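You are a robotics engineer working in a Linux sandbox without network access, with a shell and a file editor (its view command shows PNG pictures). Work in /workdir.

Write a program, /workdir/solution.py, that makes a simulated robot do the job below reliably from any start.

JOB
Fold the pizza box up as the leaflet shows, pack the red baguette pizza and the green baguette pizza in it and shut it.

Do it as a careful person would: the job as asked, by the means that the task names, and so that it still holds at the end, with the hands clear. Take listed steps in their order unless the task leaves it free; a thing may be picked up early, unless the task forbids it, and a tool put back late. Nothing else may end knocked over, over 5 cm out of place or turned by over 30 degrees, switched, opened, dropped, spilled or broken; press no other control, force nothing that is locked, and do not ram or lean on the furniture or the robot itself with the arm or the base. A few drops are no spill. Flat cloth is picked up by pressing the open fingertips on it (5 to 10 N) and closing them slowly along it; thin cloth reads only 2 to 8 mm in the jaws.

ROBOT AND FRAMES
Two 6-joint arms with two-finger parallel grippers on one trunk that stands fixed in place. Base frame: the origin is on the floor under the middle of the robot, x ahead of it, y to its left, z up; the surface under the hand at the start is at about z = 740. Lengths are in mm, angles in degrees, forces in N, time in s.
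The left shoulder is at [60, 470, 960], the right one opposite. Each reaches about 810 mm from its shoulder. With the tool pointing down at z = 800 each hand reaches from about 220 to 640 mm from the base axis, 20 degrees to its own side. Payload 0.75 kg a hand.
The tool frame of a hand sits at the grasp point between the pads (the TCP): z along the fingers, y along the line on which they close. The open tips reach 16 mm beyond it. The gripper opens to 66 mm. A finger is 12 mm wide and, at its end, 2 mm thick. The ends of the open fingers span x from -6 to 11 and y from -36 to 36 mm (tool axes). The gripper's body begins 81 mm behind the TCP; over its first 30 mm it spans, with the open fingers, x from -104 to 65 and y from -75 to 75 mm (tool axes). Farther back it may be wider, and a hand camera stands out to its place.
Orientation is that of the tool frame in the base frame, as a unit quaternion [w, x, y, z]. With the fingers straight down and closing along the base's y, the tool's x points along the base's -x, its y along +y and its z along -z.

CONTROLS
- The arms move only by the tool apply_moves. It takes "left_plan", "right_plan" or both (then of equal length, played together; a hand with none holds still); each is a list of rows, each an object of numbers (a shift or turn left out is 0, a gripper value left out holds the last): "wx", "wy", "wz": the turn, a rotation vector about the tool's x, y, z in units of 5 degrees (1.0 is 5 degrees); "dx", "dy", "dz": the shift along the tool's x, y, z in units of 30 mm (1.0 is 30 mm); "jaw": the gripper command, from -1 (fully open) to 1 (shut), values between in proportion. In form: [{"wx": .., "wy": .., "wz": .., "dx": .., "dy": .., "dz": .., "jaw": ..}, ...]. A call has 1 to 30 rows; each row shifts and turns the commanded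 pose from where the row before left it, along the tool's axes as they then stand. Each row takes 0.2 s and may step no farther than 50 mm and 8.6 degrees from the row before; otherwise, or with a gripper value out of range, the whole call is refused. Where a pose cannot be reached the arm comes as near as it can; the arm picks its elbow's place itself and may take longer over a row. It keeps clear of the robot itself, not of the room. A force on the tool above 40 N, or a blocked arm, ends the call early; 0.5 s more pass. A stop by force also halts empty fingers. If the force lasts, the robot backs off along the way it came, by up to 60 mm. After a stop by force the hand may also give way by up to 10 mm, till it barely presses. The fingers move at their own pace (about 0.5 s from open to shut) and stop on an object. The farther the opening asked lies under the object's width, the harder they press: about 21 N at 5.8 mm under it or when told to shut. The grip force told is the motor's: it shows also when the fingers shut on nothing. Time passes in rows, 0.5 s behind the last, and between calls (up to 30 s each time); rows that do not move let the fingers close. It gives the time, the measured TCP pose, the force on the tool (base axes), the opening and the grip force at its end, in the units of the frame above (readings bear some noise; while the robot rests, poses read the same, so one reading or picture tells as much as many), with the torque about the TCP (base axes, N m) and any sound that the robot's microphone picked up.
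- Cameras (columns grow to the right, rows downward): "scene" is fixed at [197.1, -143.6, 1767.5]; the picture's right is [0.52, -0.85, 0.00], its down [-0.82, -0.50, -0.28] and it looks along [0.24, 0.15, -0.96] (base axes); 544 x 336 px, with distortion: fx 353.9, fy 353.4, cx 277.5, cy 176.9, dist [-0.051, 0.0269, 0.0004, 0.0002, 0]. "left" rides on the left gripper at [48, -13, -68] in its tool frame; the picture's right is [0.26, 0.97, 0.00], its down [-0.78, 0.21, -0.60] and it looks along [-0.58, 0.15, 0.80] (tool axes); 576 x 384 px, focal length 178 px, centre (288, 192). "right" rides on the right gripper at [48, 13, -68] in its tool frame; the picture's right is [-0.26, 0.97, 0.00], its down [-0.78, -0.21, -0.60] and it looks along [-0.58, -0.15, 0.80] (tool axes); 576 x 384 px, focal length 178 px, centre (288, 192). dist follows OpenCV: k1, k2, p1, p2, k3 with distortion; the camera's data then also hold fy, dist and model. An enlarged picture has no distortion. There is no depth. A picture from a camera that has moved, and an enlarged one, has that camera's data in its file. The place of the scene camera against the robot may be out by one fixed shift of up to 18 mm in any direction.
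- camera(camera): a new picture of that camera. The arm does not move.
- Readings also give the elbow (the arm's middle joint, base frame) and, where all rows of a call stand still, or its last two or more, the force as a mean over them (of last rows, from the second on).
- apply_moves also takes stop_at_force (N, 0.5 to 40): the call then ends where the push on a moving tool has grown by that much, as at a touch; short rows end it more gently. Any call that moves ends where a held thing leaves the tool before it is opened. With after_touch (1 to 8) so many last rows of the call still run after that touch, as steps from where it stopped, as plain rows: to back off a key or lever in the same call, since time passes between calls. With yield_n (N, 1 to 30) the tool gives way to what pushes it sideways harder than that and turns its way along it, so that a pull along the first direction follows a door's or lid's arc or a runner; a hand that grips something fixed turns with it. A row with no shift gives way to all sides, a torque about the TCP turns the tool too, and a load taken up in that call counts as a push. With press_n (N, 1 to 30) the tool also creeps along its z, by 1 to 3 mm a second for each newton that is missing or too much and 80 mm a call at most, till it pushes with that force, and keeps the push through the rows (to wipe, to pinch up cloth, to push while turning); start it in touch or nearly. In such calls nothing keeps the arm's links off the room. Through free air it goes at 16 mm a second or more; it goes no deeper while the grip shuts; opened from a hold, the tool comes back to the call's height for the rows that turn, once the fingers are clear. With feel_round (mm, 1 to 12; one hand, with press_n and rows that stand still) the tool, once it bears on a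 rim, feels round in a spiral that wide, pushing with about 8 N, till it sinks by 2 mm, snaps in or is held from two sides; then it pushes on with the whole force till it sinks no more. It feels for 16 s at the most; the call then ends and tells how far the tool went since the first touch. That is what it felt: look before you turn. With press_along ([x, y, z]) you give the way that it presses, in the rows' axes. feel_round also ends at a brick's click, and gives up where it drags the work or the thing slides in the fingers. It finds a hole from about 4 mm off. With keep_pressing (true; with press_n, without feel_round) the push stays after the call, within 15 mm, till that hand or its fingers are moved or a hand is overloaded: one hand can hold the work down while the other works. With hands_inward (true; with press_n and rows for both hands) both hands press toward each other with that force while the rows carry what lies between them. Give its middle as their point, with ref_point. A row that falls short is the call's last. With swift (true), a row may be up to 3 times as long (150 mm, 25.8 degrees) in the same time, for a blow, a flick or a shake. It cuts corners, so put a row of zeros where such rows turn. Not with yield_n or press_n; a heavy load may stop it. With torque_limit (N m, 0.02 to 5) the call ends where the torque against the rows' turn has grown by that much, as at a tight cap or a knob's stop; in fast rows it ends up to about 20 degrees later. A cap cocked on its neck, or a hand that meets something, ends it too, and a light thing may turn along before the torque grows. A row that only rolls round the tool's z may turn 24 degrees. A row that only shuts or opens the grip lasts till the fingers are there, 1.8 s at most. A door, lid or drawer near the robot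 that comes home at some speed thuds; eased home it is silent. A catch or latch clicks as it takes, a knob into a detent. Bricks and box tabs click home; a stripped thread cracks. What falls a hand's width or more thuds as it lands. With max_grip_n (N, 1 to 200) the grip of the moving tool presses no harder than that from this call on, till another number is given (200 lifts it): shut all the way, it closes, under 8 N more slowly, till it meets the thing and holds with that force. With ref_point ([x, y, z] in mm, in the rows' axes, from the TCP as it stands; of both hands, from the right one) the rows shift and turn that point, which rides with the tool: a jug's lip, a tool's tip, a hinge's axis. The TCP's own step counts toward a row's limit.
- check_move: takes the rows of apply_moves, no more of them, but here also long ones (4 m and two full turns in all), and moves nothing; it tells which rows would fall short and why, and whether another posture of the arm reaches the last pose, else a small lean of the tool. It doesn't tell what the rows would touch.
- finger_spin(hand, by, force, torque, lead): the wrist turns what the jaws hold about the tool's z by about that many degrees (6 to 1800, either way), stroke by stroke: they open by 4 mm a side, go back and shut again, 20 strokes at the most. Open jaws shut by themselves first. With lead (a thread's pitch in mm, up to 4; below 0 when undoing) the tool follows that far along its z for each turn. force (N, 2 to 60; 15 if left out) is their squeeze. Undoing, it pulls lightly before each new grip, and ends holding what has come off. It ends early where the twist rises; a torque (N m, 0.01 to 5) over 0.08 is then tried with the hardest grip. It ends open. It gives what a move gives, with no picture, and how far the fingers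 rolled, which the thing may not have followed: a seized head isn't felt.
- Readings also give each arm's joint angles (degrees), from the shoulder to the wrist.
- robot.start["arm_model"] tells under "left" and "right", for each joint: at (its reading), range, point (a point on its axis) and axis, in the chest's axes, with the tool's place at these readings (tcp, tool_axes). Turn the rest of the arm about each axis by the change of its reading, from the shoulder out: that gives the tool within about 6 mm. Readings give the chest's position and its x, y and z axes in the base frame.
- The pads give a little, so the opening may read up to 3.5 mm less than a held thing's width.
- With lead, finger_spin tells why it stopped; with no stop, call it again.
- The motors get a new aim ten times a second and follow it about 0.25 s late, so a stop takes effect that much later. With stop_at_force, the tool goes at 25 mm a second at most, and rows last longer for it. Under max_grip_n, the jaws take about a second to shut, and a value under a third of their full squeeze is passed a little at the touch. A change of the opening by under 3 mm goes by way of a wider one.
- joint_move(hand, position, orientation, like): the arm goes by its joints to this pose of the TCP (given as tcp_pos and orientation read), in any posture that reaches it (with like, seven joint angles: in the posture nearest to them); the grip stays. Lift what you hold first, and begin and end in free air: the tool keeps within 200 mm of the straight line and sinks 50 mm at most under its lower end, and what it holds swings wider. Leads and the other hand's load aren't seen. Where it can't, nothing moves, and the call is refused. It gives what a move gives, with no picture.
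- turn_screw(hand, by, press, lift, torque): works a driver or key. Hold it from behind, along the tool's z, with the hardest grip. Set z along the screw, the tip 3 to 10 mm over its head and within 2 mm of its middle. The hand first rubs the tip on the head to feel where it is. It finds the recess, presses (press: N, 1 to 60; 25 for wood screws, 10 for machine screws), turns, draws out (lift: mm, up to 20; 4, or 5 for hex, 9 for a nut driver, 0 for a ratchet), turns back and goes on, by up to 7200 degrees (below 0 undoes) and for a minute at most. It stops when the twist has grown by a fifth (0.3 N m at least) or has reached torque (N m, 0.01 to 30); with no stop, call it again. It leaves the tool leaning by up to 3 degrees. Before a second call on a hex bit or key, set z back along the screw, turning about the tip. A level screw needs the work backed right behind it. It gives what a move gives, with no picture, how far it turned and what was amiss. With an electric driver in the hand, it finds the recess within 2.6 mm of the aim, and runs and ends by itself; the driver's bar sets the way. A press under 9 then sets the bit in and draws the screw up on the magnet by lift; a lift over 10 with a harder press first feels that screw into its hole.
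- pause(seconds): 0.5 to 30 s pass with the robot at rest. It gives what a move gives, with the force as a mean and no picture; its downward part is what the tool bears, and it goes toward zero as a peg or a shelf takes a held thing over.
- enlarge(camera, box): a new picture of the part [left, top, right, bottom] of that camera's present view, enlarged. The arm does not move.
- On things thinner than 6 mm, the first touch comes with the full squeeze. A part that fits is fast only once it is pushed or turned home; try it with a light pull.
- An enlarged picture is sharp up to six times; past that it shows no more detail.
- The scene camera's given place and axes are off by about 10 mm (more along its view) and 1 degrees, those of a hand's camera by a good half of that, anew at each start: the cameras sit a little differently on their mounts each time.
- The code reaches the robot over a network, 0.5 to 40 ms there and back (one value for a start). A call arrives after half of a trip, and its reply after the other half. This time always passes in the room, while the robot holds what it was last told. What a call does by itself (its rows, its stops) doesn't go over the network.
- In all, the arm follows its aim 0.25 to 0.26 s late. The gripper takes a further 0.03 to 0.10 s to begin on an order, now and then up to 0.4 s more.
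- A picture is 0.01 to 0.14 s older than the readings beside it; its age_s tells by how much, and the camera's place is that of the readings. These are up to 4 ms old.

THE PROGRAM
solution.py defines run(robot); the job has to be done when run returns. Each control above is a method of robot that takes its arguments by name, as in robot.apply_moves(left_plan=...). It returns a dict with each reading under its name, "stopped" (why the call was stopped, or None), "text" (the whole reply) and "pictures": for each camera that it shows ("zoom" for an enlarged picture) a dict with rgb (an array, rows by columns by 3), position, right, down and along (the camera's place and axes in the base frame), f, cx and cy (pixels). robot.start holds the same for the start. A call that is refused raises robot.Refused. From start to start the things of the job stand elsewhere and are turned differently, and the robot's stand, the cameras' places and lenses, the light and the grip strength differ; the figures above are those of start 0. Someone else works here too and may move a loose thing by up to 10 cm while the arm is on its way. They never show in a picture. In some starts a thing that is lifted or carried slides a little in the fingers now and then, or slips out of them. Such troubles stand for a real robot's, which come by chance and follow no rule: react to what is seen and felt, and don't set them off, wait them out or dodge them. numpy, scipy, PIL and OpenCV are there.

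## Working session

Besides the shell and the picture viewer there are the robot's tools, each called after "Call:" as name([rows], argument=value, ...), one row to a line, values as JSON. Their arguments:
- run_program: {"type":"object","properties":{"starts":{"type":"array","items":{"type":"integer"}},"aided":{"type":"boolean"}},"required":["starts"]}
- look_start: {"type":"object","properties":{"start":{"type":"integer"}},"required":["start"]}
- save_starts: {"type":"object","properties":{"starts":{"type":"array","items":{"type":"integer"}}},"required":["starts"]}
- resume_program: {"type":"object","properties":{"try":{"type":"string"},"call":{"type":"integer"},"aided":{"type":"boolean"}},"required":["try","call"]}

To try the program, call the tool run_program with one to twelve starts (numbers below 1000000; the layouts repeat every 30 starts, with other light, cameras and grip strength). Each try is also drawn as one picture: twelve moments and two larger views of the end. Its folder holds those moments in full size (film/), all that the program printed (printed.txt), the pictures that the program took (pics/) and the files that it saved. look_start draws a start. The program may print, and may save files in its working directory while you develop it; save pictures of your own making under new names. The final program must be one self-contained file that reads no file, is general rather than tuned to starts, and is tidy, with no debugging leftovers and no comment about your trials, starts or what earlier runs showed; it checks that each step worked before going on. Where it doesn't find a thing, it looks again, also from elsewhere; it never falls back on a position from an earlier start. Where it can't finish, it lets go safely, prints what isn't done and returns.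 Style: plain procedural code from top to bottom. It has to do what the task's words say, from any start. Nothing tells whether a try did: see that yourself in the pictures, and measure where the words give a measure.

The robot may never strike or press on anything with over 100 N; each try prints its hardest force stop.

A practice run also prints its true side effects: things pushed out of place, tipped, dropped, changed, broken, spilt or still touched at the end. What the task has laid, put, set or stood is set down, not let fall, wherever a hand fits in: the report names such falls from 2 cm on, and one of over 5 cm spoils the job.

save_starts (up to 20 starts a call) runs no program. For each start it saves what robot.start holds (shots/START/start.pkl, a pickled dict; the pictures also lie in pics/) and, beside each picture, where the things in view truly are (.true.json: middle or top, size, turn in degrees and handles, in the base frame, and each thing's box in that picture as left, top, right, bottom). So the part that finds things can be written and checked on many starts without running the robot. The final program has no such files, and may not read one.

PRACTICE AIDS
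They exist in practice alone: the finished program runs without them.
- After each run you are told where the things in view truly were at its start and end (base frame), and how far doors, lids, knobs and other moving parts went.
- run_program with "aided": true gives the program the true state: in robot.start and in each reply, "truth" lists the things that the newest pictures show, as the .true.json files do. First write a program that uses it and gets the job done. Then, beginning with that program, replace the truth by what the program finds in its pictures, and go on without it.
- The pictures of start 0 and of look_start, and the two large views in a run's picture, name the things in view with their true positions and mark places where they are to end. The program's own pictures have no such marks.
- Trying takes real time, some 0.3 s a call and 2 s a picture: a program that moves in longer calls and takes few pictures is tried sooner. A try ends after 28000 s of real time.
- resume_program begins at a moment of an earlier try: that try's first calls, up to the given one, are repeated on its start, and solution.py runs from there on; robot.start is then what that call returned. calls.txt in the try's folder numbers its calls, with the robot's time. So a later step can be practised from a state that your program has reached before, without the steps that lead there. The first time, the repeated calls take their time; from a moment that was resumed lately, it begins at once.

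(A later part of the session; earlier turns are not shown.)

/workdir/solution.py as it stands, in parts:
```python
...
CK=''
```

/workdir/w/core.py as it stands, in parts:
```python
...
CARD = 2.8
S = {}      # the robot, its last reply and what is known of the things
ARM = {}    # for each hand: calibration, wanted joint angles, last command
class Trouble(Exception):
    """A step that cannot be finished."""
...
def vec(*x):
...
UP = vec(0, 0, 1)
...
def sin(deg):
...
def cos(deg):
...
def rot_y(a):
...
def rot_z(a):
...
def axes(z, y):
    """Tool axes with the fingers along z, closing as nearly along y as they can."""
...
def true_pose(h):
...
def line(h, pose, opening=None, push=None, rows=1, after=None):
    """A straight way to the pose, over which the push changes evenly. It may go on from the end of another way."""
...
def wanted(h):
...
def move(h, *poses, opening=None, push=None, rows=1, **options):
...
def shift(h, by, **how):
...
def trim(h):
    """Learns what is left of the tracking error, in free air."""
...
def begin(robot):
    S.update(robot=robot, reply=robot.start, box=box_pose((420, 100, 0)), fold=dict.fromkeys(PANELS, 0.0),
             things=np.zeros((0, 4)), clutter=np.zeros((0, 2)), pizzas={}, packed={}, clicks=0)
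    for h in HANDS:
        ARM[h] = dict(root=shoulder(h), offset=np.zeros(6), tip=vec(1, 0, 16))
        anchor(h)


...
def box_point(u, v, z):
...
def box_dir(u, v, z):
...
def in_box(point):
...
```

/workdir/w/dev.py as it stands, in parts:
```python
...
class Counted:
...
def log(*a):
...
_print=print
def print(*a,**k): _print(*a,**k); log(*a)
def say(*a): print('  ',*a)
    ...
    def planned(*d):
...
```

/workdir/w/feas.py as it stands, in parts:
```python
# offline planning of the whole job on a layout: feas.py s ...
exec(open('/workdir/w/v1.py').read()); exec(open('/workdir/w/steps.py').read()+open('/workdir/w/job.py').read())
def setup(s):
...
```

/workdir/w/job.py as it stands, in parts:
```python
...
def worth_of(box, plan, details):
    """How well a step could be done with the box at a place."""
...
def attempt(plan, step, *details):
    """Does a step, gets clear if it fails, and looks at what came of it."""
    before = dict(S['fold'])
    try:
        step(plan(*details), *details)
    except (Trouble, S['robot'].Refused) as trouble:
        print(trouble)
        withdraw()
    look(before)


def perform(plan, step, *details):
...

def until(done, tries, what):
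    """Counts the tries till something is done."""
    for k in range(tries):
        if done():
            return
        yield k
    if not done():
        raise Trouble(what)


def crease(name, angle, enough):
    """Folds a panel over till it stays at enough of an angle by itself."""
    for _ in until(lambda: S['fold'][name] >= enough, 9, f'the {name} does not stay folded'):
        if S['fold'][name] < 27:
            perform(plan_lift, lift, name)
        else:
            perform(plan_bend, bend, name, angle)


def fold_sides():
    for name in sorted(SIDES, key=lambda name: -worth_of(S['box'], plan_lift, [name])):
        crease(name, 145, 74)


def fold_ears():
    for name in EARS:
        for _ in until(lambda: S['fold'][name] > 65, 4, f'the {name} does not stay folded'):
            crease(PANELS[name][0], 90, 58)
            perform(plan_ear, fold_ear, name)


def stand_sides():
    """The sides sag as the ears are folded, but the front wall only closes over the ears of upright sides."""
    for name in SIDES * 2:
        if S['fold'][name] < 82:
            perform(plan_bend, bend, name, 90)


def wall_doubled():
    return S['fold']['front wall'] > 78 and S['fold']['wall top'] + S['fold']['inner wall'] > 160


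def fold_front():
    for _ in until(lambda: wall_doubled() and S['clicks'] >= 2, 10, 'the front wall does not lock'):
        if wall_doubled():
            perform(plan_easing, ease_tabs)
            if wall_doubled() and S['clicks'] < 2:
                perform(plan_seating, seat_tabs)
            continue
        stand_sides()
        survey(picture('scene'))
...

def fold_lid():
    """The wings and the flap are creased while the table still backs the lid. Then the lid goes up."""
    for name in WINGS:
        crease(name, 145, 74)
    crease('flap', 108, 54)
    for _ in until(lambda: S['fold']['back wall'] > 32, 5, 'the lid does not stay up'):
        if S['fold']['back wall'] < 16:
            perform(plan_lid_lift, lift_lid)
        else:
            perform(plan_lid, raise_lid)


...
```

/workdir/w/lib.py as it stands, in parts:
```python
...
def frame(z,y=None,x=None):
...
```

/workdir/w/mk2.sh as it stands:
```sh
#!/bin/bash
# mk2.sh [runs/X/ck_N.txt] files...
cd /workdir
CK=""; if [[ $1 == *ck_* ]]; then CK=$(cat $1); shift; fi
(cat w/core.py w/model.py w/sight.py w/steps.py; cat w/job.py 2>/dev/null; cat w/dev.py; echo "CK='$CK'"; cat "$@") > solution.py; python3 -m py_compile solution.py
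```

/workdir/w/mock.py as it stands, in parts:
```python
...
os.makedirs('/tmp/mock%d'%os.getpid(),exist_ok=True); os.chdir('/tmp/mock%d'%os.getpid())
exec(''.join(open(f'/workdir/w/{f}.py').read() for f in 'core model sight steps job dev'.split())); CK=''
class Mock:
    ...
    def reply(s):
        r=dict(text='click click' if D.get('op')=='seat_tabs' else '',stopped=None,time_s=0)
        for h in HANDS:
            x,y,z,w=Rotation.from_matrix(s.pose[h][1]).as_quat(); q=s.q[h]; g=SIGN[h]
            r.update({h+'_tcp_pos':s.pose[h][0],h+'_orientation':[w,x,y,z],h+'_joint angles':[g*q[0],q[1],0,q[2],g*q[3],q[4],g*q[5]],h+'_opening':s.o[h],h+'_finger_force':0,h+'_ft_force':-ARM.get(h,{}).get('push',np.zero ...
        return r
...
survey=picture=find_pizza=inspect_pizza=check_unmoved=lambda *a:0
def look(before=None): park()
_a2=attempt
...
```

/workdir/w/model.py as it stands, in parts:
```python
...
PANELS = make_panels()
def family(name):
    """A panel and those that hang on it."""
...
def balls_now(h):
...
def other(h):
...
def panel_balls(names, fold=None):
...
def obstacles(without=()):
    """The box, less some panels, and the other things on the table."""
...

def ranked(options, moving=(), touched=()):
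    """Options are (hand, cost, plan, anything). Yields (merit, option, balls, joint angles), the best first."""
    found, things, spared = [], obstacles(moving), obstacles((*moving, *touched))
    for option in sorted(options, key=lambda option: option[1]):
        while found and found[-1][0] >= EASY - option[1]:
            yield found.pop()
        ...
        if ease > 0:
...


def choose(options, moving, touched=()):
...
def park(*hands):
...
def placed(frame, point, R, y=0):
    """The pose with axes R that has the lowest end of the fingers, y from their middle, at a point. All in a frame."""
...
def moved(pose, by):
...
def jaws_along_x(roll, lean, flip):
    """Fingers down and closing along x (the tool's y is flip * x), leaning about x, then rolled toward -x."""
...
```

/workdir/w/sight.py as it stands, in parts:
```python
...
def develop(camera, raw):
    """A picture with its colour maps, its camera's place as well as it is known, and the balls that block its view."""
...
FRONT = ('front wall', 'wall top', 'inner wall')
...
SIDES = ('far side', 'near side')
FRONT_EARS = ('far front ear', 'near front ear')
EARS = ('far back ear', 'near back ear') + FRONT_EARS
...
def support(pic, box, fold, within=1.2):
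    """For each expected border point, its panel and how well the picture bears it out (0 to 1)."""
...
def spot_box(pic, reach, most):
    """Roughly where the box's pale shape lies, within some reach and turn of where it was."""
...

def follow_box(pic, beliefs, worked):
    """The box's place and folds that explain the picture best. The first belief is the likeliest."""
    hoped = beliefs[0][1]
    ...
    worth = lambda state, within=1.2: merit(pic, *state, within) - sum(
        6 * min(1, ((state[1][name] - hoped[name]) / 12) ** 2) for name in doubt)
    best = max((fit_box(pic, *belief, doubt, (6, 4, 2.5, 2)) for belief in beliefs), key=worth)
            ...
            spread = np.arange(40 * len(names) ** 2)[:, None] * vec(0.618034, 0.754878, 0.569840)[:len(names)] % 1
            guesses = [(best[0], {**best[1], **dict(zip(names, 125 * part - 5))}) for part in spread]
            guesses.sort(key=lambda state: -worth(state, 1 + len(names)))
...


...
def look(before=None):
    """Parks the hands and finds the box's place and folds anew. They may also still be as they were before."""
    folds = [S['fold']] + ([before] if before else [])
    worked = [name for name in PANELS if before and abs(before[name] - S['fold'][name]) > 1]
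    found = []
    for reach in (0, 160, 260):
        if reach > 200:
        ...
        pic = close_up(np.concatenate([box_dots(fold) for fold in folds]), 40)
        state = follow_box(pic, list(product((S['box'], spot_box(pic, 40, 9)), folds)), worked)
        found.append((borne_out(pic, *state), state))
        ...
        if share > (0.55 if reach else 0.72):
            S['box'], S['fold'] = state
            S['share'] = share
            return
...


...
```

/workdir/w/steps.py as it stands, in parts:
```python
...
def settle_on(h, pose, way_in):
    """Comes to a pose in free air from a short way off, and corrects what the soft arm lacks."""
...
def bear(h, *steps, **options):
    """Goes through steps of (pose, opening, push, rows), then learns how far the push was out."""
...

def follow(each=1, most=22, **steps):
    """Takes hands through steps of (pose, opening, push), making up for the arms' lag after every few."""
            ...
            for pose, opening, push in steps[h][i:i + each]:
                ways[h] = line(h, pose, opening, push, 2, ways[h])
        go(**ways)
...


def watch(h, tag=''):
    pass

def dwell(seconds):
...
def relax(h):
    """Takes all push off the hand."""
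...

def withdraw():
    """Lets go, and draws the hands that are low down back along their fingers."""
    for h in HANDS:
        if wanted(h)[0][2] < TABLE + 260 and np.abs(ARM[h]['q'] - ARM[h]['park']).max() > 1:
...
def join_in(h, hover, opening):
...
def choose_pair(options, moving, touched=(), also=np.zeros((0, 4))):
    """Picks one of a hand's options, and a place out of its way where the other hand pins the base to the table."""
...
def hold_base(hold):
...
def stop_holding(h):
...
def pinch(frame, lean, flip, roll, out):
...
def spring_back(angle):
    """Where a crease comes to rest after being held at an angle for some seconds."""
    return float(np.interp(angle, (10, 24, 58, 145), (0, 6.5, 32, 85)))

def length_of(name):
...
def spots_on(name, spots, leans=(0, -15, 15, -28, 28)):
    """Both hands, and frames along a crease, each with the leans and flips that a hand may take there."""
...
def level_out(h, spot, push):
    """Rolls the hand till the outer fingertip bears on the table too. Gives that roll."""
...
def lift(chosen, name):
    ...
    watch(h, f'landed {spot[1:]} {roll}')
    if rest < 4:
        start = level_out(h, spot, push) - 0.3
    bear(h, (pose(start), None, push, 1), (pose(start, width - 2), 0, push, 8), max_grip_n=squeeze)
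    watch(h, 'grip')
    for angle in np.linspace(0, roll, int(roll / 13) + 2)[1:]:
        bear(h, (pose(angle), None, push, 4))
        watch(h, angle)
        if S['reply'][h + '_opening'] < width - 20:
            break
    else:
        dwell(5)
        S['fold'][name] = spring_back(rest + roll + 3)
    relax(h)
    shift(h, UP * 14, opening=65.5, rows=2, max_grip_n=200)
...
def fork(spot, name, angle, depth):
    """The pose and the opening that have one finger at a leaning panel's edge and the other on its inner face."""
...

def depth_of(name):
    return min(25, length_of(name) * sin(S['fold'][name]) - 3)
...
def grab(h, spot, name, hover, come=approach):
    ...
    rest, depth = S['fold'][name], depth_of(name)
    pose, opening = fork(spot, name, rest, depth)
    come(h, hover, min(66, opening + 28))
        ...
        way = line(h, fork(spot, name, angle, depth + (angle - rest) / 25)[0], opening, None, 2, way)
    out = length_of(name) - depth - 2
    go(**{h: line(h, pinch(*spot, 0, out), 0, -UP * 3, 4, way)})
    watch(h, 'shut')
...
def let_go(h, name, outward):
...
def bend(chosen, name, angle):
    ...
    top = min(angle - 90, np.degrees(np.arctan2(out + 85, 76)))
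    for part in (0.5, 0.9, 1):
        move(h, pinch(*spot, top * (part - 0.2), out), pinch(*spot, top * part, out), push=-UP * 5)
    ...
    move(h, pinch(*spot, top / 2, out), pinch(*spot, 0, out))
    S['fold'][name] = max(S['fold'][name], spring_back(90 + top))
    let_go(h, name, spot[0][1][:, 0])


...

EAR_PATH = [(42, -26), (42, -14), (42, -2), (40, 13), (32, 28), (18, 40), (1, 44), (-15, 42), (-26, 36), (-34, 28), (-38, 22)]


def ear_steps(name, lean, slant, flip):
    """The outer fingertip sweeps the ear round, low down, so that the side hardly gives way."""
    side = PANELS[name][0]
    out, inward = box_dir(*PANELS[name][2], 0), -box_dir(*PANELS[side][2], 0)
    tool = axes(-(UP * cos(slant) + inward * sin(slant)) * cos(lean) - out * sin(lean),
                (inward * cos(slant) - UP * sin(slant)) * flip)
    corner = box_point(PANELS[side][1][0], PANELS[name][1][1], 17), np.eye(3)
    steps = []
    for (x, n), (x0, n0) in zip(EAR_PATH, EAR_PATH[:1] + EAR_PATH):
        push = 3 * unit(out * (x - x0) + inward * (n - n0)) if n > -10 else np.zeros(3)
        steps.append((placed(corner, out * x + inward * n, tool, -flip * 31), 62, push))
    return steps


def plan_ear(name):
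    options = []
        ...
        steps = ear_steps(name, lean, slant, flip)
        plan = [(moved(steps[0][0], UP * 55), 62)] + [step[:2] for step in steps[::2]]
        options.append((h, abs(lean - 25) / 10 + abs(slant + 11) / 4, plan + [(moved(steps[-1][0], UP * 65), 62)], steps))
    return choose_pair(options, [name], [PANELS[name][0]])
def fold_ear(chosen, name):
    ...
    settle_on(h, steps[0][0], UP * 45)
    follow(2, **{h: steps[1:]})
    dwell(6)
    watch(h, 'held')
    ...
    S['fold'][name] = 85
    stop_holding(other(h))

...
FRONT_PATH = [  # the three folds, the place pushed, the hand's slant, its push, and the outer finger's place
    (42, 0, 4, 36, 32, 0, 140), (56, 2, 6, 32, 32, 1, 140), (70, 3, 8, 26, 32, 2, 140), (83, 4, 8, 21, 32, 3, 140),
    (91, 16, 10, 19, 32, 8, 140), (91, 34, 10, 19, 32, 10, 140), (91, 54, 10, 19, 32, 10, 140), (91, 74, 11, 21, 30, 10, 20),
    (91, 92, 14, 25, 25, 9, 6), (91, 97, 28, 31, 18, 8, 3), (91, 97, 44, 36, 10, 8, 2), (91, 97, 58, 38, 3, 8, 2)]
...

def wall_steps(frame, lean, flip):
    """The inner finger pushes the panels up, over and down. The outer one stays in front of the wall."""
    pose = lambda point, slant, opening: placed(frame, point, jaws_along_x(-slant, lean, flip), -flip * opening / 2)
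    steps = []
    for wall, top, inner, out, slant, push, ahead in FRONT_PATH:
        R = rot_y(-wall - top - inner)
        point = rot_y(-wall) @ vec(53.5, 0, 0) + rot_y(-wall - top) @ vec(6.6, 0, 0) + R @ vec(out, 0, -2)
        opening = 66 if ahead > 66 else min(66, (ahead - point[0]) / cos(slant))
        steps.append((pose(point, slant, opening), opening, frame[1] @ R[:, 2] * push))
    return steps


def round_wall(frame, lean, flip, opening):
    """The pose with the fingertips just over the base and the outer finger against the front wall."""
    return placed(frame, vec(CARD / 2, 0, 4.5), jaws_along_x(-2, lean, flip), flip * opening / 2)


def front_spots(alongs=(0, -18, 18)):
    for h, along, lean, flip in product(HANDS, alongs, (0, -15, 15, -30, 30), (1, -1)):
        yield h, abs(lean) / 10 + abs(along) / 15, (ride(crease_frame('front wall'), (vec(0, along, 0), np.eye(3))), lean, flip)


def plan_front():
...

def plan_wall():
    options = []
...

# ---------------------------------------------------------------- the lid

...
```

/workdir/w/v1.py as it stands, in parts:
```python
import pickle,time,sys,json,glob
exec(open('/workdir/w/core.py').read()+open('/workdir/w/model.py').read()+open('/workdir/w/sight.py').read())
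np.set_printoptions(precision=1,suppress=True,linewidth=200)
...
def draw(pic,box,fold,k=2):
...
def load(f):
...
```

```bash
cd /workdir; for f in core model sight steps job dev; do cp w/$f.py w/${f}_v3.py.txt; done
python3 - <<'E'
import re
p='/workdir/w/steps.py'; s=open(p).read()
def rep(a,b):
    global s
    assert s.count(a)==1,(s.count(a),a); s=s.replace(a,b)
def cut(a,b,new):
    global s
    i=s.index(a); j=s.index(b,i); s=s[:i]+new+s[j:]
# lift
cut("    if rest < 4:\n        start = level_out","    for angle in np.linspace(0, roll","""    if rest < 4:    # the outer finger meets the edge right on the table, and the inner one takes the load before the grip is firm
        start = level_out(h, spot, push) - 0.3
        bear(h, (pose(start, width - 3), length_of(name), push, 5))
        watch(h, 'near')
        start += 0.6
    bear(h, (pose(start), None, push, 1), (pose(start, width - 3), 0, push, 8), max_grip_n=squeeze)
    watch(h, 'grip')
    if S['reply'][h + '_opening'] < length_of(name) * cos(rest) - 7.5:
        raise Trouble(f'the {name} slid under the fingers')
""")
# grab with depth
cut("def depth_of(name):","    pose, opening = fork(spot, name, rest, depth)",'''def depth_of(name, most=25):
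    return min(most, length_of(name) * sin(S['fold'][name]) - 3)


def grab_plan(spot, name, most=25):
    pose = fork(spot, name, S['fold'][name], depth_of(name, most))[0]
    return [(moved(pose, UP * 50), 66), (pose, 66), (pinch(*spot, 0, length_of(name) - most), 0)]


def grab(h, spot, name, hover, come=approach, most=25):
    """Closes the fingers on a panel, which stands it upright. Gives the fingertips' height on it."""
    rest, depth = S['fold'][name], depth_of(name, most)
''')
rep("    out = length_of(name) - depth - 2\n","    out = length_of(name) - depth - (90 - rest) / 30\n")
cut("    for part in (0.5, 0.9, 1):","    S['fold'][name] = max(S['fold'][name], spring_back(90 + top))","""    for part in (0.5, 0.9, 1) if top else ():
        move(h, pinch(*spot, top * (part - 0.2), out), pinch(*spot, top * part, out), push=-UP * 5)
        trim(h) if part < 1 else dwell(8)
        watch(h, f'roll {top * part:.0f}')
    move(h, pinch(*spot, top / 2, out), pinch(*spot, 0, out))
""")
rep("    S['fold'][name] = max(S['fold'][name], spring_back(90 + top))\n    let_go(h, name, spot[0][1][:, 0])\n",'''    S['set'][name] = S['fold'][name] = max(S['set'].get(name, 0), spring_back(90 + top))
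    let_go(h, name, spot[0][1][:, 0])


OVERFOLD = 152      # from this angle a side springs back to upright


def overfold_pose(spot, angle, out):
    return placed(spot[0], rot_y(-angle) @ vec(out, 0, -CARD / 2), jaws_along_x(42, *spot[1:]), spot[2] * 5)


def plan_overfold(name):
    return choose([(h, cost, grab_plan(spot, name, 10) + [(overfold_pose(spot, OVERFOLD, 43), 10)], spot)
                   for h, cost, spot in spots_on(name, (0, -20, 20, -40, 40))], family(name))


def overfold(chosen, name):
    """Takes a creased side by its edge and presses it well over, so that it stands upright afterwards."""
    _, (h, _, _, spot), _, hover = chosen
    out = grab(h, spot, name, hover, most=10)
    for roll in (21, 42):
        move(h, pinch(*spot, roll, out), push=-UP * roll / 5, rows=4)
        trim(h)
        watch(h, roll)
    path = [(138, 9), (145, 14), (OVERFOLD - 2, 18)] + [(OVERFOLD, 18)] * 6
    follow(rows=3, most=17, **{h: [(overfold_pose(spot, a, out), 10, spot[0][1] @ vec(-0.3, 0, -1) * push) for a, push in path]})
    ARM[h]['bias'] = np.zeros(6)
    move(h, overfold_pose(spot, 135, out), push=-UP * 3, rows=3)
    move(h, pinch(*spot, 22, out), pinch(*spot, 0, out), push=np.zeros(3), rows=3)
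    S['set'][name] = S['fold'][name] = spring_back(OVERFOLD)
    S['fold'].update(dict.fromkeys(family(name)[1:], -20))
    let_go(h, name, np.zeros(3))
''')
rep("(10, 24, 58, 145), (0, 6.5, 32, 85)","(10, 24, 58, 180), (0, 6.5, 32, 106.5)")
rep("def follow(each=1, most=22, **steps):","def follow(each=1, most=22, rows=2, **steps):")
rep("line(h, pose, opening, push, 2, ways[h])","line(h, pose, opening, push, rows, ways[h])")
# ears
cut("EAR_PATH = [","def plan_ear(name):",'''def ear_steps(name, lean, slant, flip):
    """The outer fingertip sweeps the ear round, low down, so that the side hardly gives way. The last step leads back."""
    side = PANELS[name][0]
    out, inward = box_dir(*PANELS[name][2], 0), -box_dir(*PANELS[side][2], 0)
    tool = axes(-(UP * cos(slant) + inward * sin(slant)) * cos(lean) - out * sin(lean),
                (inward * cos(slant) - UP * sin(slant)) * flip)
    corner = box_point(PANELS[side][1][0], PANELS[name][1][1], 17), np.eye(3)
    first, last = S['fold'][name] - 32, (120 if name in FRONT_EARS else 135) + 12 * (S['fold'][name] > 30)
    return [(placed(corner, 44 * (out * cos(a) + inward * sin(a)), tool, -flip * 31), 62,
             (inward * cos(a) - out * sin(a)) * 3 * (a > first + 20))
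            for a in [*np.linspace(first, last, 2 * int((last - first) / 38) + 3), 70]]


''')
rep("[step[:2] for step in steps[::2]]\n        options.append((h, abs(lean - 25)","[step[:2] for step in steps[::2] + steps[-1:]]\n        options.append((h, abs(lean - 25)")
cut("    follow(2, **{h: steps[1:]})\n    dwell(6)","    stop_holding(other(h))","""    follow(2, **{h: steps[1:-1]})
    dwell(6)
    watch(h, 'held')
    move(h, steps[-3][0], steps[-1][0], moved(steps[-1][0], UP * 65), push=np.zeros(3), rows=3)
    S['fold'].update({name: 85, PANELS[name][0]: min(S['fold'][PANELS[name][0]] - 2, 80)})
""")
# wall
cut("def wall_steps(frame, lean, flip):","def round_wall(",'''def wall_steps(frame, lean, flip):
    """The inner finger pushes the panels up, over and down. The outer one stays in front of the wall.

    If the panels already form a hook, the jaws slide over it and the outer finger stands the wall up."""
    pose = lambda point, slant, y: placed(frame, point, jaws_along_x(-slant, lean, flip), flip * y)
    now, steps = vec(*[S['fold'][name] for name in FRONT]), []
    hooked = now[1] + now[2] > 75
    for wall in np.linspace(min(now[0], 88) - 16, 91, 5) if hooked else ():
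        R = rot_y(-wall)
        steps.append((pose(R @ vec(33, 0, -CARD / 2), min(122 - wall, 66), 30), 60, frame[1] @ R[:, 2] * 5 * (wall > now[0])))
    for *fold, out, slant, push, ahead in FRONT_PATH:
        if hooked and fold[1] + fold[2] < now[1] + now[2]:
            continue
        wall, top, inner = fold[0], *(np.maximum(fold[1:], now[1:]) if fold[1] < 74 else fold[1:])
        R = rot_y(-wall - top - inner)
        point = rot_y(-wall) @ vec(53.5, 0, 0) + rot_y(-wall - top) @ vec(6.6, 0, 0) + R @ vec(out, 0, -2)
        opening = 66 if ahead > 66 else min(66, (ahead - point[0]) / cos(slant))
        steps.append((pose(point, slant, -opening / 2), opening, frame[1] @ R[:, 2] * push))
    return steps


''')
cut("def plan_wall():","# ---------------------------------------------------------------- the lid",'''def seating_options(h):
    for u, lean, heading, flip in product((-70, -45, 45, 70), (15, 30, 42), range(0, 360, 45), (1, -1)):
        pose = placed(S['box'], vec(u, -91.5, 57), rot_z(heading) @ rot_y(lean) @ rot_z(-heading) @ jaws_along_x(0, 0, flip))
        yield h, lean / 12, [(moved(pose, UP * 25 - pose[1][:, 2] * 15), 0), (pose, 0)], pose


def plan_wall():
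    """Chooses how one hand folds the wall, and how the other holds the base and then presses the wall's top."""
    options = []
    for h, cost, spot in front_spots():
        steps = wall_steps(*spot)
        plan = [(moved(steps[0][0], box_dir(0, -30, 25)), 66)] + [step[:2] for step in steps[::2]] + [(round_wall(*spot, 12), 12)]
        options.append((h, cost, plan, (steps, spot)))
    merit, work, hold = choose_pair(options, FRONT, FRONT_EARS, panel_balls(FRONT, dict(zip(FRONT, (91, 74, 11)))))
    squeezing = work[2][-len(balls_now(work[1][0])):]
    for seat in ranked(seating_options(hold[1][0]), FRONT, also=squeezing + (0, 0, 0, 8)):
        return min(merit, seat[0] + 3), work, hold, seat
    raise Trouble('the hands cannot both get at the wall top')


def fold_wall(chosen):
    """Folds the wall top over and the inner wall down, and squeezes the double wall."""
    _, (_, (h, _, _, (steps, spot)), _, hover), hold, seat = chosen
    hold_base(hold)
    join_in(h, hover, steps[0][1])
    settle_on(h, steps[0][0], box_dir(0, -10, 0))
    follow(**{h: steps[1:-3]})
    dwell(5)
    watch(h, 'held')
    follow(**{h: steps[-3:] + [(round_wall(*spot, 34), 34, np.zeros(3))] * 2})
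    S['fold'].update(zip(FRONT, (52, 46, 60)))
    for _ in until(lambda: S['reply'][h + '_opening'] < 9.5, 8, 'the inner wall does not go down'):
        move(h, round_wall(*spot, S['reply'][h + '_opening']), opening=S['reply'][h + '_opening'] + 1)
        move(h, round_wall(*spot, max(10, S['reply'][h + '_opening'] - 10)), opening=0, rows=10)
        watch(h, 'shut')
    S['fold'].update(zip(FRONT + SIDES + FRONT_EARS, (90, 80, 100, 89, 89, 90, 90)))
    seat_tabs(seat, h, round_wall(*spot, 9))
    move(h, wanted(h), opening=30, rows=3)
    shift(h, UP * 70, rows=5)


def seat_tabs(seat, squeezer, planned):
    """While one hand holds the double wall loosely, the other presses on its top till the tabs click into their slots."""
    _, (h, _, _, pose), _, hover = seat
    move(squeezer, planned, opening=9, rows=4)
    watch(squeezer, 'eased')
    stop_holding(h)
    pose = moved(pose, box_dir(0, (in_box(true_pose(squeezer)[0]) - in_box(planned[0]))[1], 0))
    join_in(h, hover, 0)
    settle_on(h, moved(pose, UP * 5), UP * 6)
    for opening in (9, 7.5, 10.5, 6):
        for push in (4, 12, 20, 26, 30):
            bear(h, (pose, None, -UP * push, 2))
            watch(h, push)
        dwell(8)
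        watch(h, 'held')
        if S['clicks'] >= 2:
            S['fold'].update(dict.fromkeys(FRONT, 90))
            break
        bear(h, (pose, None, -UP * 3, 3))
        for opening in (0, opening):
            move(squeezer, planned, opening=opening, rows=5)
    relax(h)
    shift(h, UP * 25 - pose[1][:, 2] * 40)


''')
rep("def watch(h, tag=''):",'''def until(done, tries, what):
    """Counts the tries till something is done."""
    for k in range(tries):
        if done():
            return
        yield k
    if not done():
        raise Trouble(what)


def watch(h, tag=''):''')
open(p,'w').write(s)

p='/workdir/w/model.py'; s=open(p).read()
rep("def ranked(options, moving=(), touched=()):","def ranked(options, moving=(), touched=(), also=np.zeros((0, 4))):")
rep("[], obstacles(moving), obstacles((*moving, *touched))","[], np.r_[obstacles(moving), also], np.r_[obstacles((*moving, *touched)), also]")
open(p,'w').write(s)
p='/workdir/w/core.py'; s=open(p).read()
rep("packed={}, clicks=0)","packed={}, set={}, clicks=0)")
open(p,'w').write(s)

p='/workdir/w/job.py'; s=open(p).read()
cut("def until(done","def crease(","")
cut("def fold_sides():","def fold_lid():",'''def fold_sides():
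    for name in sorted(SIDES, key=lambda name: -worth_of(S['box'], plan_lift, [name])):
        crease(name, 136, 68)
    for name in SIDES:
        for _ in until(lambda: S['set'].get(name, 0) > 87, 3, f'the {name} does not stand upright'):
            perform(plan_overfold, overfold, name)


def fold_ears():
    for name in EARS:
        for _ in until(lambda: S['fold'][name] > 68, 4, f'the {name} does not stay folded'):
            crease(PANELS[name][0], 90, 58)
            perform(plan_ear, fold_ear, name)


def wall_doubled():
    return S['fold']['front wall'] > 78 and S['fold']['wall top'] + S['fold']['inner wall'] > 160


def fold_front():
    for _ in until(lambda: S['fold']['front wall'] > 30, 6, 'the front wall does not stay up'):
        perform(plan_lift, lift, 'inner wall')
        if S['fold']['inner wall'] > 1.5:
            perform(plan_front, raise_front)
    for _ in until(lambda: wall_doubled() and S['clicks'] >= 2, 4, 'the front wall does not lock'):
        for name in () if wall_doubled() else SIDES:    # they sag, and the wall only closes over the ears of upright sides
            perform(plan_bend, bend, name, 90)
        perform(plan_wall, fold_wall)


''')
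open(p,'w').write(s)
E
cat w/v1.py; cat w/e0.py; ls runs/085_start7/pics | sed -n 150,162p
```

```text
import pickle,time,sys,json,glob
exec(open('/workdir/w/core.py').read()+open('/workdir/w/model.py').read()+open('/workdir/w/sight.py').read())
np.set_printoptions(precision=1,suppress=True,linewidth=200)
for h in HANDS: ARM[h]=dict(root=shoulder(h),q=np.zeros(6),offset=np.zeros(6))
def draw(pic,box,fold,k=2):
    panel,flat,uv,ac=borders(pic,box,fold); sup=support(pic,box,fold)[1]
    im=cv2.resize(pic['rgb'][...,::-1],None,fx=k,fy=k,interpolation=cv2.INTER_CUBIC)
    for p,s in zip(uv,sup): cv2.circle(im,tuple(int(((v+.5)*k-.5)*16) for v in p),20,(0,int(255*s),int(255*(1-s))),-1,cv2.LINE_AA,4)
    return im
SH=dict(zip(['near side','far side','near front ear','far front ear','near back ear','far back ear','front wall','wall top','inner wall','back wall','lid','near wing','far wing','flap'],'ns fs nfe ffe nbe fbe F T I B lid nw fw flap'.split()))
def shot(s):
    st=pickle.load(open(f'/workdir/shots/{s}/start.pkl','rb')); S.clear(); S.update(reply=st,fold=dict.fromkeys(PANELS,0.),pizzas={})
    for h in HANDS: ARM[h]['q']=read_joints(h); ARM[h].pop('mount',0)
    t=json.load(open(f'/workdir/shots/{s}/pics/000_scene.true.json')); t=t['things'] if isinstance(t,dict) else t
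    return develop('scene',st['pictures']['scene']),{x['name']:x for x in t}
def load(f):
    c=json.load(open(f[:-3]+'json')); c['rgb']=cv2.imread(f)[...,::-1].copy(); return c
```

View /workdir/runs/085_start7/pics/158_zoom.png

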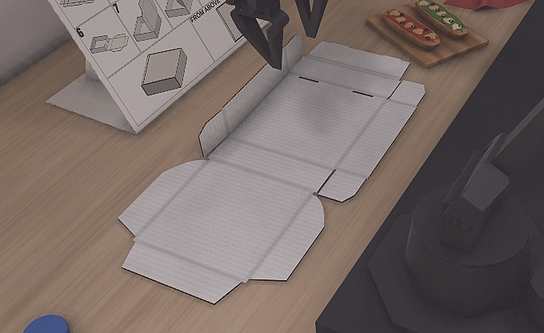

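```bash
cd /workdir; cat > /tmp/b1.py <<'E'
exec(open('/workdir/w/v1.py').read())
import base64,zlib
def ck(f):
    s,a,d,st=pickle.loads(zlib.decompress(base64.b64decode(open(f).read()))); S.update(s); ARM.update(a)
ck('/workdir/runs/085_start7/ck_114.txt'); before=dict(S['fold']); box0=S['box']
ck('/workdir/runs/085_start7/ck_132.txt'); pic=develop('scene',load('/workdir/runs/085_start7/pics/158_zoom.png'))
for a in (-8,0,33,60,70,78,82,85,88,95):
    f={**before,'far side':a}; p,b=support(pic,S['box'],f); k=np.isin(p,[list(PANELS).index(n) for n in family('far side')])
    print(a,round(merit(pic,S['box'],f),1),k.sum(),b[k].mean().round(2))
a=draw(pic,S['box'],{**before,'far side':85}); b=cv2.resize(np.uint8(np.clip(pic['white'],0,1)*255),None,fx=2,fy=2)
cv2.imwrite('/tmp/o.png',np.r_[a[40:400,300:900],cv2.cvtColor(b,8)[40:400,300:900]])
E
python3 /tmp/b1.py
```

```text
-8 163.1 59 0.52
0 140.2 58 0.13
33 141.5 56 0.15
60 136.3 34 0.05
70 137.3 33 0.07
78 139.9 31 0.14
82 146.7 31 0.36
85 154.7 32 0.61
88 139.5 30 0.15
95 135.2 30 0.0
```

View /tmp/o.png

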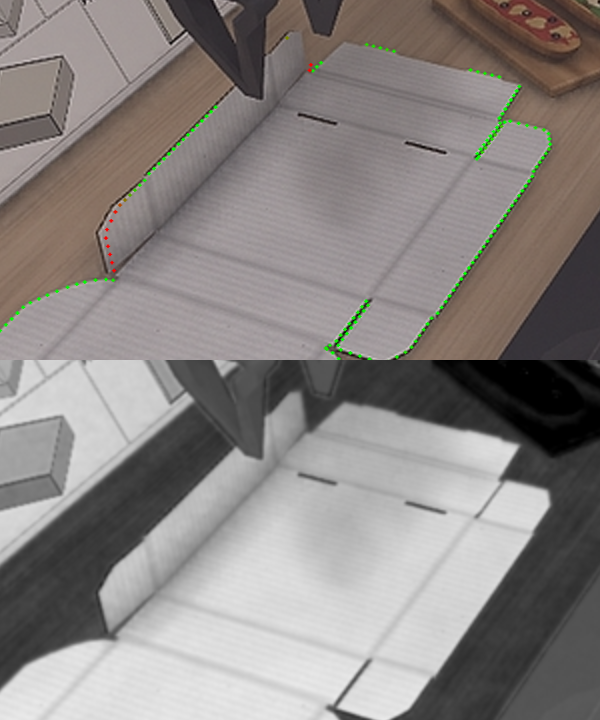

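```bash
cd /workdir; cat > /tmp/ed.py <<'E'
class Ed:
    def __init__(s,f): s.p=f'/workdir/w/{f}.py'; s.s=open(s.p).read()
    def rep(s,a,b):
        assert s.s.count(a)==1,(s.s.count(a),a); s.s=s.s.replace(a,b); s.save()
    def cut(s,a,b,new):
        i=s.s.index(a); j=s.s.index(b,i); s.s=s.s[:i]+new+s.s[j:]; s.save()
    def save(s): open(s.p,'w').write(s.s)
E
python3 - <<'E'
exec(open('/tmp/ed.py').read())
e=Ed('sight')
e.rep('''def follow_box(pic, beliefs, worked):
    """The box's place and folds that explain the picture best. The first belief is the likeliest."""''','''def follow_box(pic, beliefs, worked, trust):
    """The box's place and folds that explain the picture best. The first belief is trusted more than others."""''')
e.rep("        6 * min(1, ((state[1][name] - hoped[name]) / 12) ** 2) for name in doubt)",
"        (trust if name in worked else 20) * min(1, ((state[1][name] - hoped[name]) / 22) ** 2)\n        + 100 * (state[1][name] < (-60 if name in EARS else -3)) for name in doubt)")
e.rep("dict(zip(names, 125 * part - 5))","dict(zip(names, 165 * part - 45 if names[0] in EARS else 120 * part))")
e.rep("def look(before=None):","def look(before, trust):")
e.rep('''    folds = [S['fold']] + ([before] if before else [])
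    worked = [name for name in PANELS if before and abs(before[name] - S['fold'][name]) > 1]
    found = []
''','''    folds, found = [S['fold'], before], []
    worked = [name for name in PANELS if abs(before[name] - S['fold'][name]) > 1]
''')
e.rep("folds)), worked)","folds)), worked, trust)")
e.rep("            S['box'], S['fold'] = state\n","            S['box'] = state[0]\n            S['fold'].update({n: a for n, a in state[1].items() if n in worked or abs(a - S['fold'][n]) > 7})\n")
e=Ed('job')
e.rep("    before = dict(S['fold'])\n    try:\n        step(plan(*details), *details)\n","    before, trust = dict(S['fold']), 20\n    try:\n        step(plan(*details), *details)\n")
e.rep("        withdraw()\n    look(before)","        withdraw()\n        trust = 4\n    look(before, trust)")
e=Ed('steps')
e.rep("""        if S['reply'][h + '_opening'] < width - 20:
            break
    else:
        dwell(5)
        S['fold'][name] = spring_back(rest + roll + 3)
""","""        if S['reply'][h + '_opening'] < width - 20:
            S['fold'][name] = max(rest, spring_back(rest + angle - 6)) + 1.2
            raise Trouble(f'the {name} slipped from the fingers')
    dwell(5)
    S['fold'][name] = spring_back(rest + roll + 3)
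""")
e.rep("    follow(**{h: steps[1:-3]})\n    dwell(5)\n    watch(h, 'held')\n    follow(**{h: steps[-3:] + [(round","    S['fold'].update({name: max(S['fold'][name] + 2, angle) for name, angle in zip(FRONT, (50, 38, 12))})\n    follow(**{h: steps[1:-3]})\n    dwell(5)\n    watch(h, 'held')\n    follow(**{h: steps[-3:] + [(round")
e.rep("    S['fold'].update({name: 85, PANELS[name][0]: min(S['fold'][PANELS[name][0]] - 2, 80)})\n","    S['fold'].update({name: 85, PANELS[name][0]: min(S['fold'][PANELS[name][0]] - 2, 82)})\n")
e=Ed('mock')
e.rep("def look(before=None): park()","def look(*a): park()")
e.rep("D.get('op')=='seat_tabs'","D.get('op')=='fold_wall'")
E
cat >> /tmp/b1.py <<'E'
hoped={**before,'far side':85.}
st=follow_box(pic,list(product((box0,spot_box(pic,40,9)),[hoped,before])),['far side'],4); print({SH[k]:round(v) for k,v in st[1].items() if k!='base'})
E
python3 /tmp/b1.py | tail -1; (python3 w/mock.py 22 7 0 21 > /tmp/m1.txt 2>&1 &  python3 w/mock.py 2 13 5 20 > /tmp/m2.txt 2>&1; wait); cat /tmp/m1.txt /tmp/m2.txt
```

```text
{'F': 0, 'T': 0, 'I': 0, 'B': 0, 'lid': 0, 'flap': 0, 'ns': 0, 'nw': 1, 'nfe': 0, 'nbe': 0, 'fs': 85, 'fw': 0, 'ffe': 0, 'fbe': -5}
22 [cal 0 0.00 0.00 382,96,2 edge 264.0 ['red', 'green'] 2s] >430,100,0 >400,100,0 >400,85,0 [TEXT click click] >415,100,0 >400,100,-10 packred:r2 packgreen:r3 [DONE] [END 38s cpu 37 sim 0 calls 575] 36s
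7 [cal 0 0.00 0.00 454,203,0 edge 222.0 ['red', 'green'] 1s] >415,190,10 >445,190,-10 earffe:r-1 >445,160,20 >415,115,0 >400,130,-10 [TEXT click click] wallr4:r4 >385,100,-10 [DONE] [END 57s cpu 90 sim 0 calls 595] 54s
0 [cal 0 0.00 0.00 417,54,12 edge 258.0 ['red', 'green'] 1s] >400,100,0 >400,85,0 [TEXT click click] >415,100,0 >400,100,-10 packred:r2 packgreen:r4 [DONE] [END 40s cpu 128 sim 0 calls 577] 37s
21 [cal 0 0.00 0.00 493,181,-18 edge 210.0 ['red', 'green'] 1s] bendns:l-1 >385,115,10 >400,130,0 >400,85,0 [TEXT click click] packred:r-2 >400,85,10 packgreen:r-10 [DONE] [END 34s cpu 160 sim 0 calls 586] 32s
2 [cal 0 0.00 0.00 354,122,-10 edge 210.0 ['red', 'green'] 2s] >385,100,-10 >400,115,-10 >400,85,0 [TEXT click click] packred:r-2 >400,85,10 packgreen:r-10 [DONE] [END 35s cpu 34 sim 0 calls 577] 34s
13 [cal 0 0.00 0.00 483,198,-6 edge 258.0 ['red', 'green'] 2s] >370,130,-10 >385,130,-10 earnfe:r4 >400,85,0 [TEXT click click] >415,100,0 packred:r-2 >385,85,0 packgreen:r-4 [DONE] [END 44s cpu 76 sim 0 calls 581] 41s
5 [cal 0 0.00 0.00 336,-21,-2 edge 210.0 ['red', 'green'] 2s] >400,70,0 >400,85,-20 [TEXT click click] >400,70,0 packred:r2 [DONE] [END 35s cpu 109 sim 0 calls 553] 33s
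20 [cal 0 0.00 0.00 514,245,-17 edge 258.0 ['red', 'green'] 2s] bendns:l0 >400,205,0 >385,205,-20 >385,205,0 >400,205,-20 >400,100,0 [TEXT click click] >415,100,0 packred:l-1 >385,100,0 [DONE] [END 67s cpu 173 sim 0 calls 605] 64s
```

```bash
cd /workdir; python3 - <<'E'
exec(open('/tmp/ed.py').read())
e=Ed('dev')
e.rep("def print(*a,**k): _print(*a,**k); log(*a)","QUIET=True\ndef print(*a,**k):\n    log(*a)\n    if not QUIET or str(a[0]).startswith(('EXC','END','DONE','halt')): _print(*a,**k)")
e=Ed('mock'); e.rep("; CK=''","; CK=''; QUIET=False")
E
echo "STOP_AT=lambda: D['ops']>48" > w/e0.py; w/mk2.sh w/e0.py
cat > w/sm.py <<'E'
# sm.py RUN [starts]: one short line per attempt
import sys,glob,re
for d in sorted(glob.glob(f'/workdir/runs/{sys.argv[1]}_*')):
    if len(sys.argv)>2 and d.split('start')[-1] not in sys.argv[2:]: continue
    o=[]
    for l in open(d+'/log.txt'):
        l=l.rstrip()
        if re.match(r'c\d+ ',l): o.append(re.sub(r' +',' ',re.sub(r' -?\d+,-?\d+,-?\d+ q(9\d|8[5-9])| -?\d+,-?\d+,-?\d+(?= q)','',l) if ' drag' not in l else re.sub(r' q\d+','',l)))
        elif l.startswith(('   STOP','BEGIN','TRUE','check','  l ','  r ','{','cal')): pass
        else: o.append('['+l.strip().replace('the arm stopped: stopped in','').replace('the force on the tool passed its limit','F')[:70 if not l.startswith('EXC') else 300]+']')
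    print(d.split('/')[-1],' | '.join(o))
E
cp /tmp/ed.py w/ed.py
```

```text
(no output)
```

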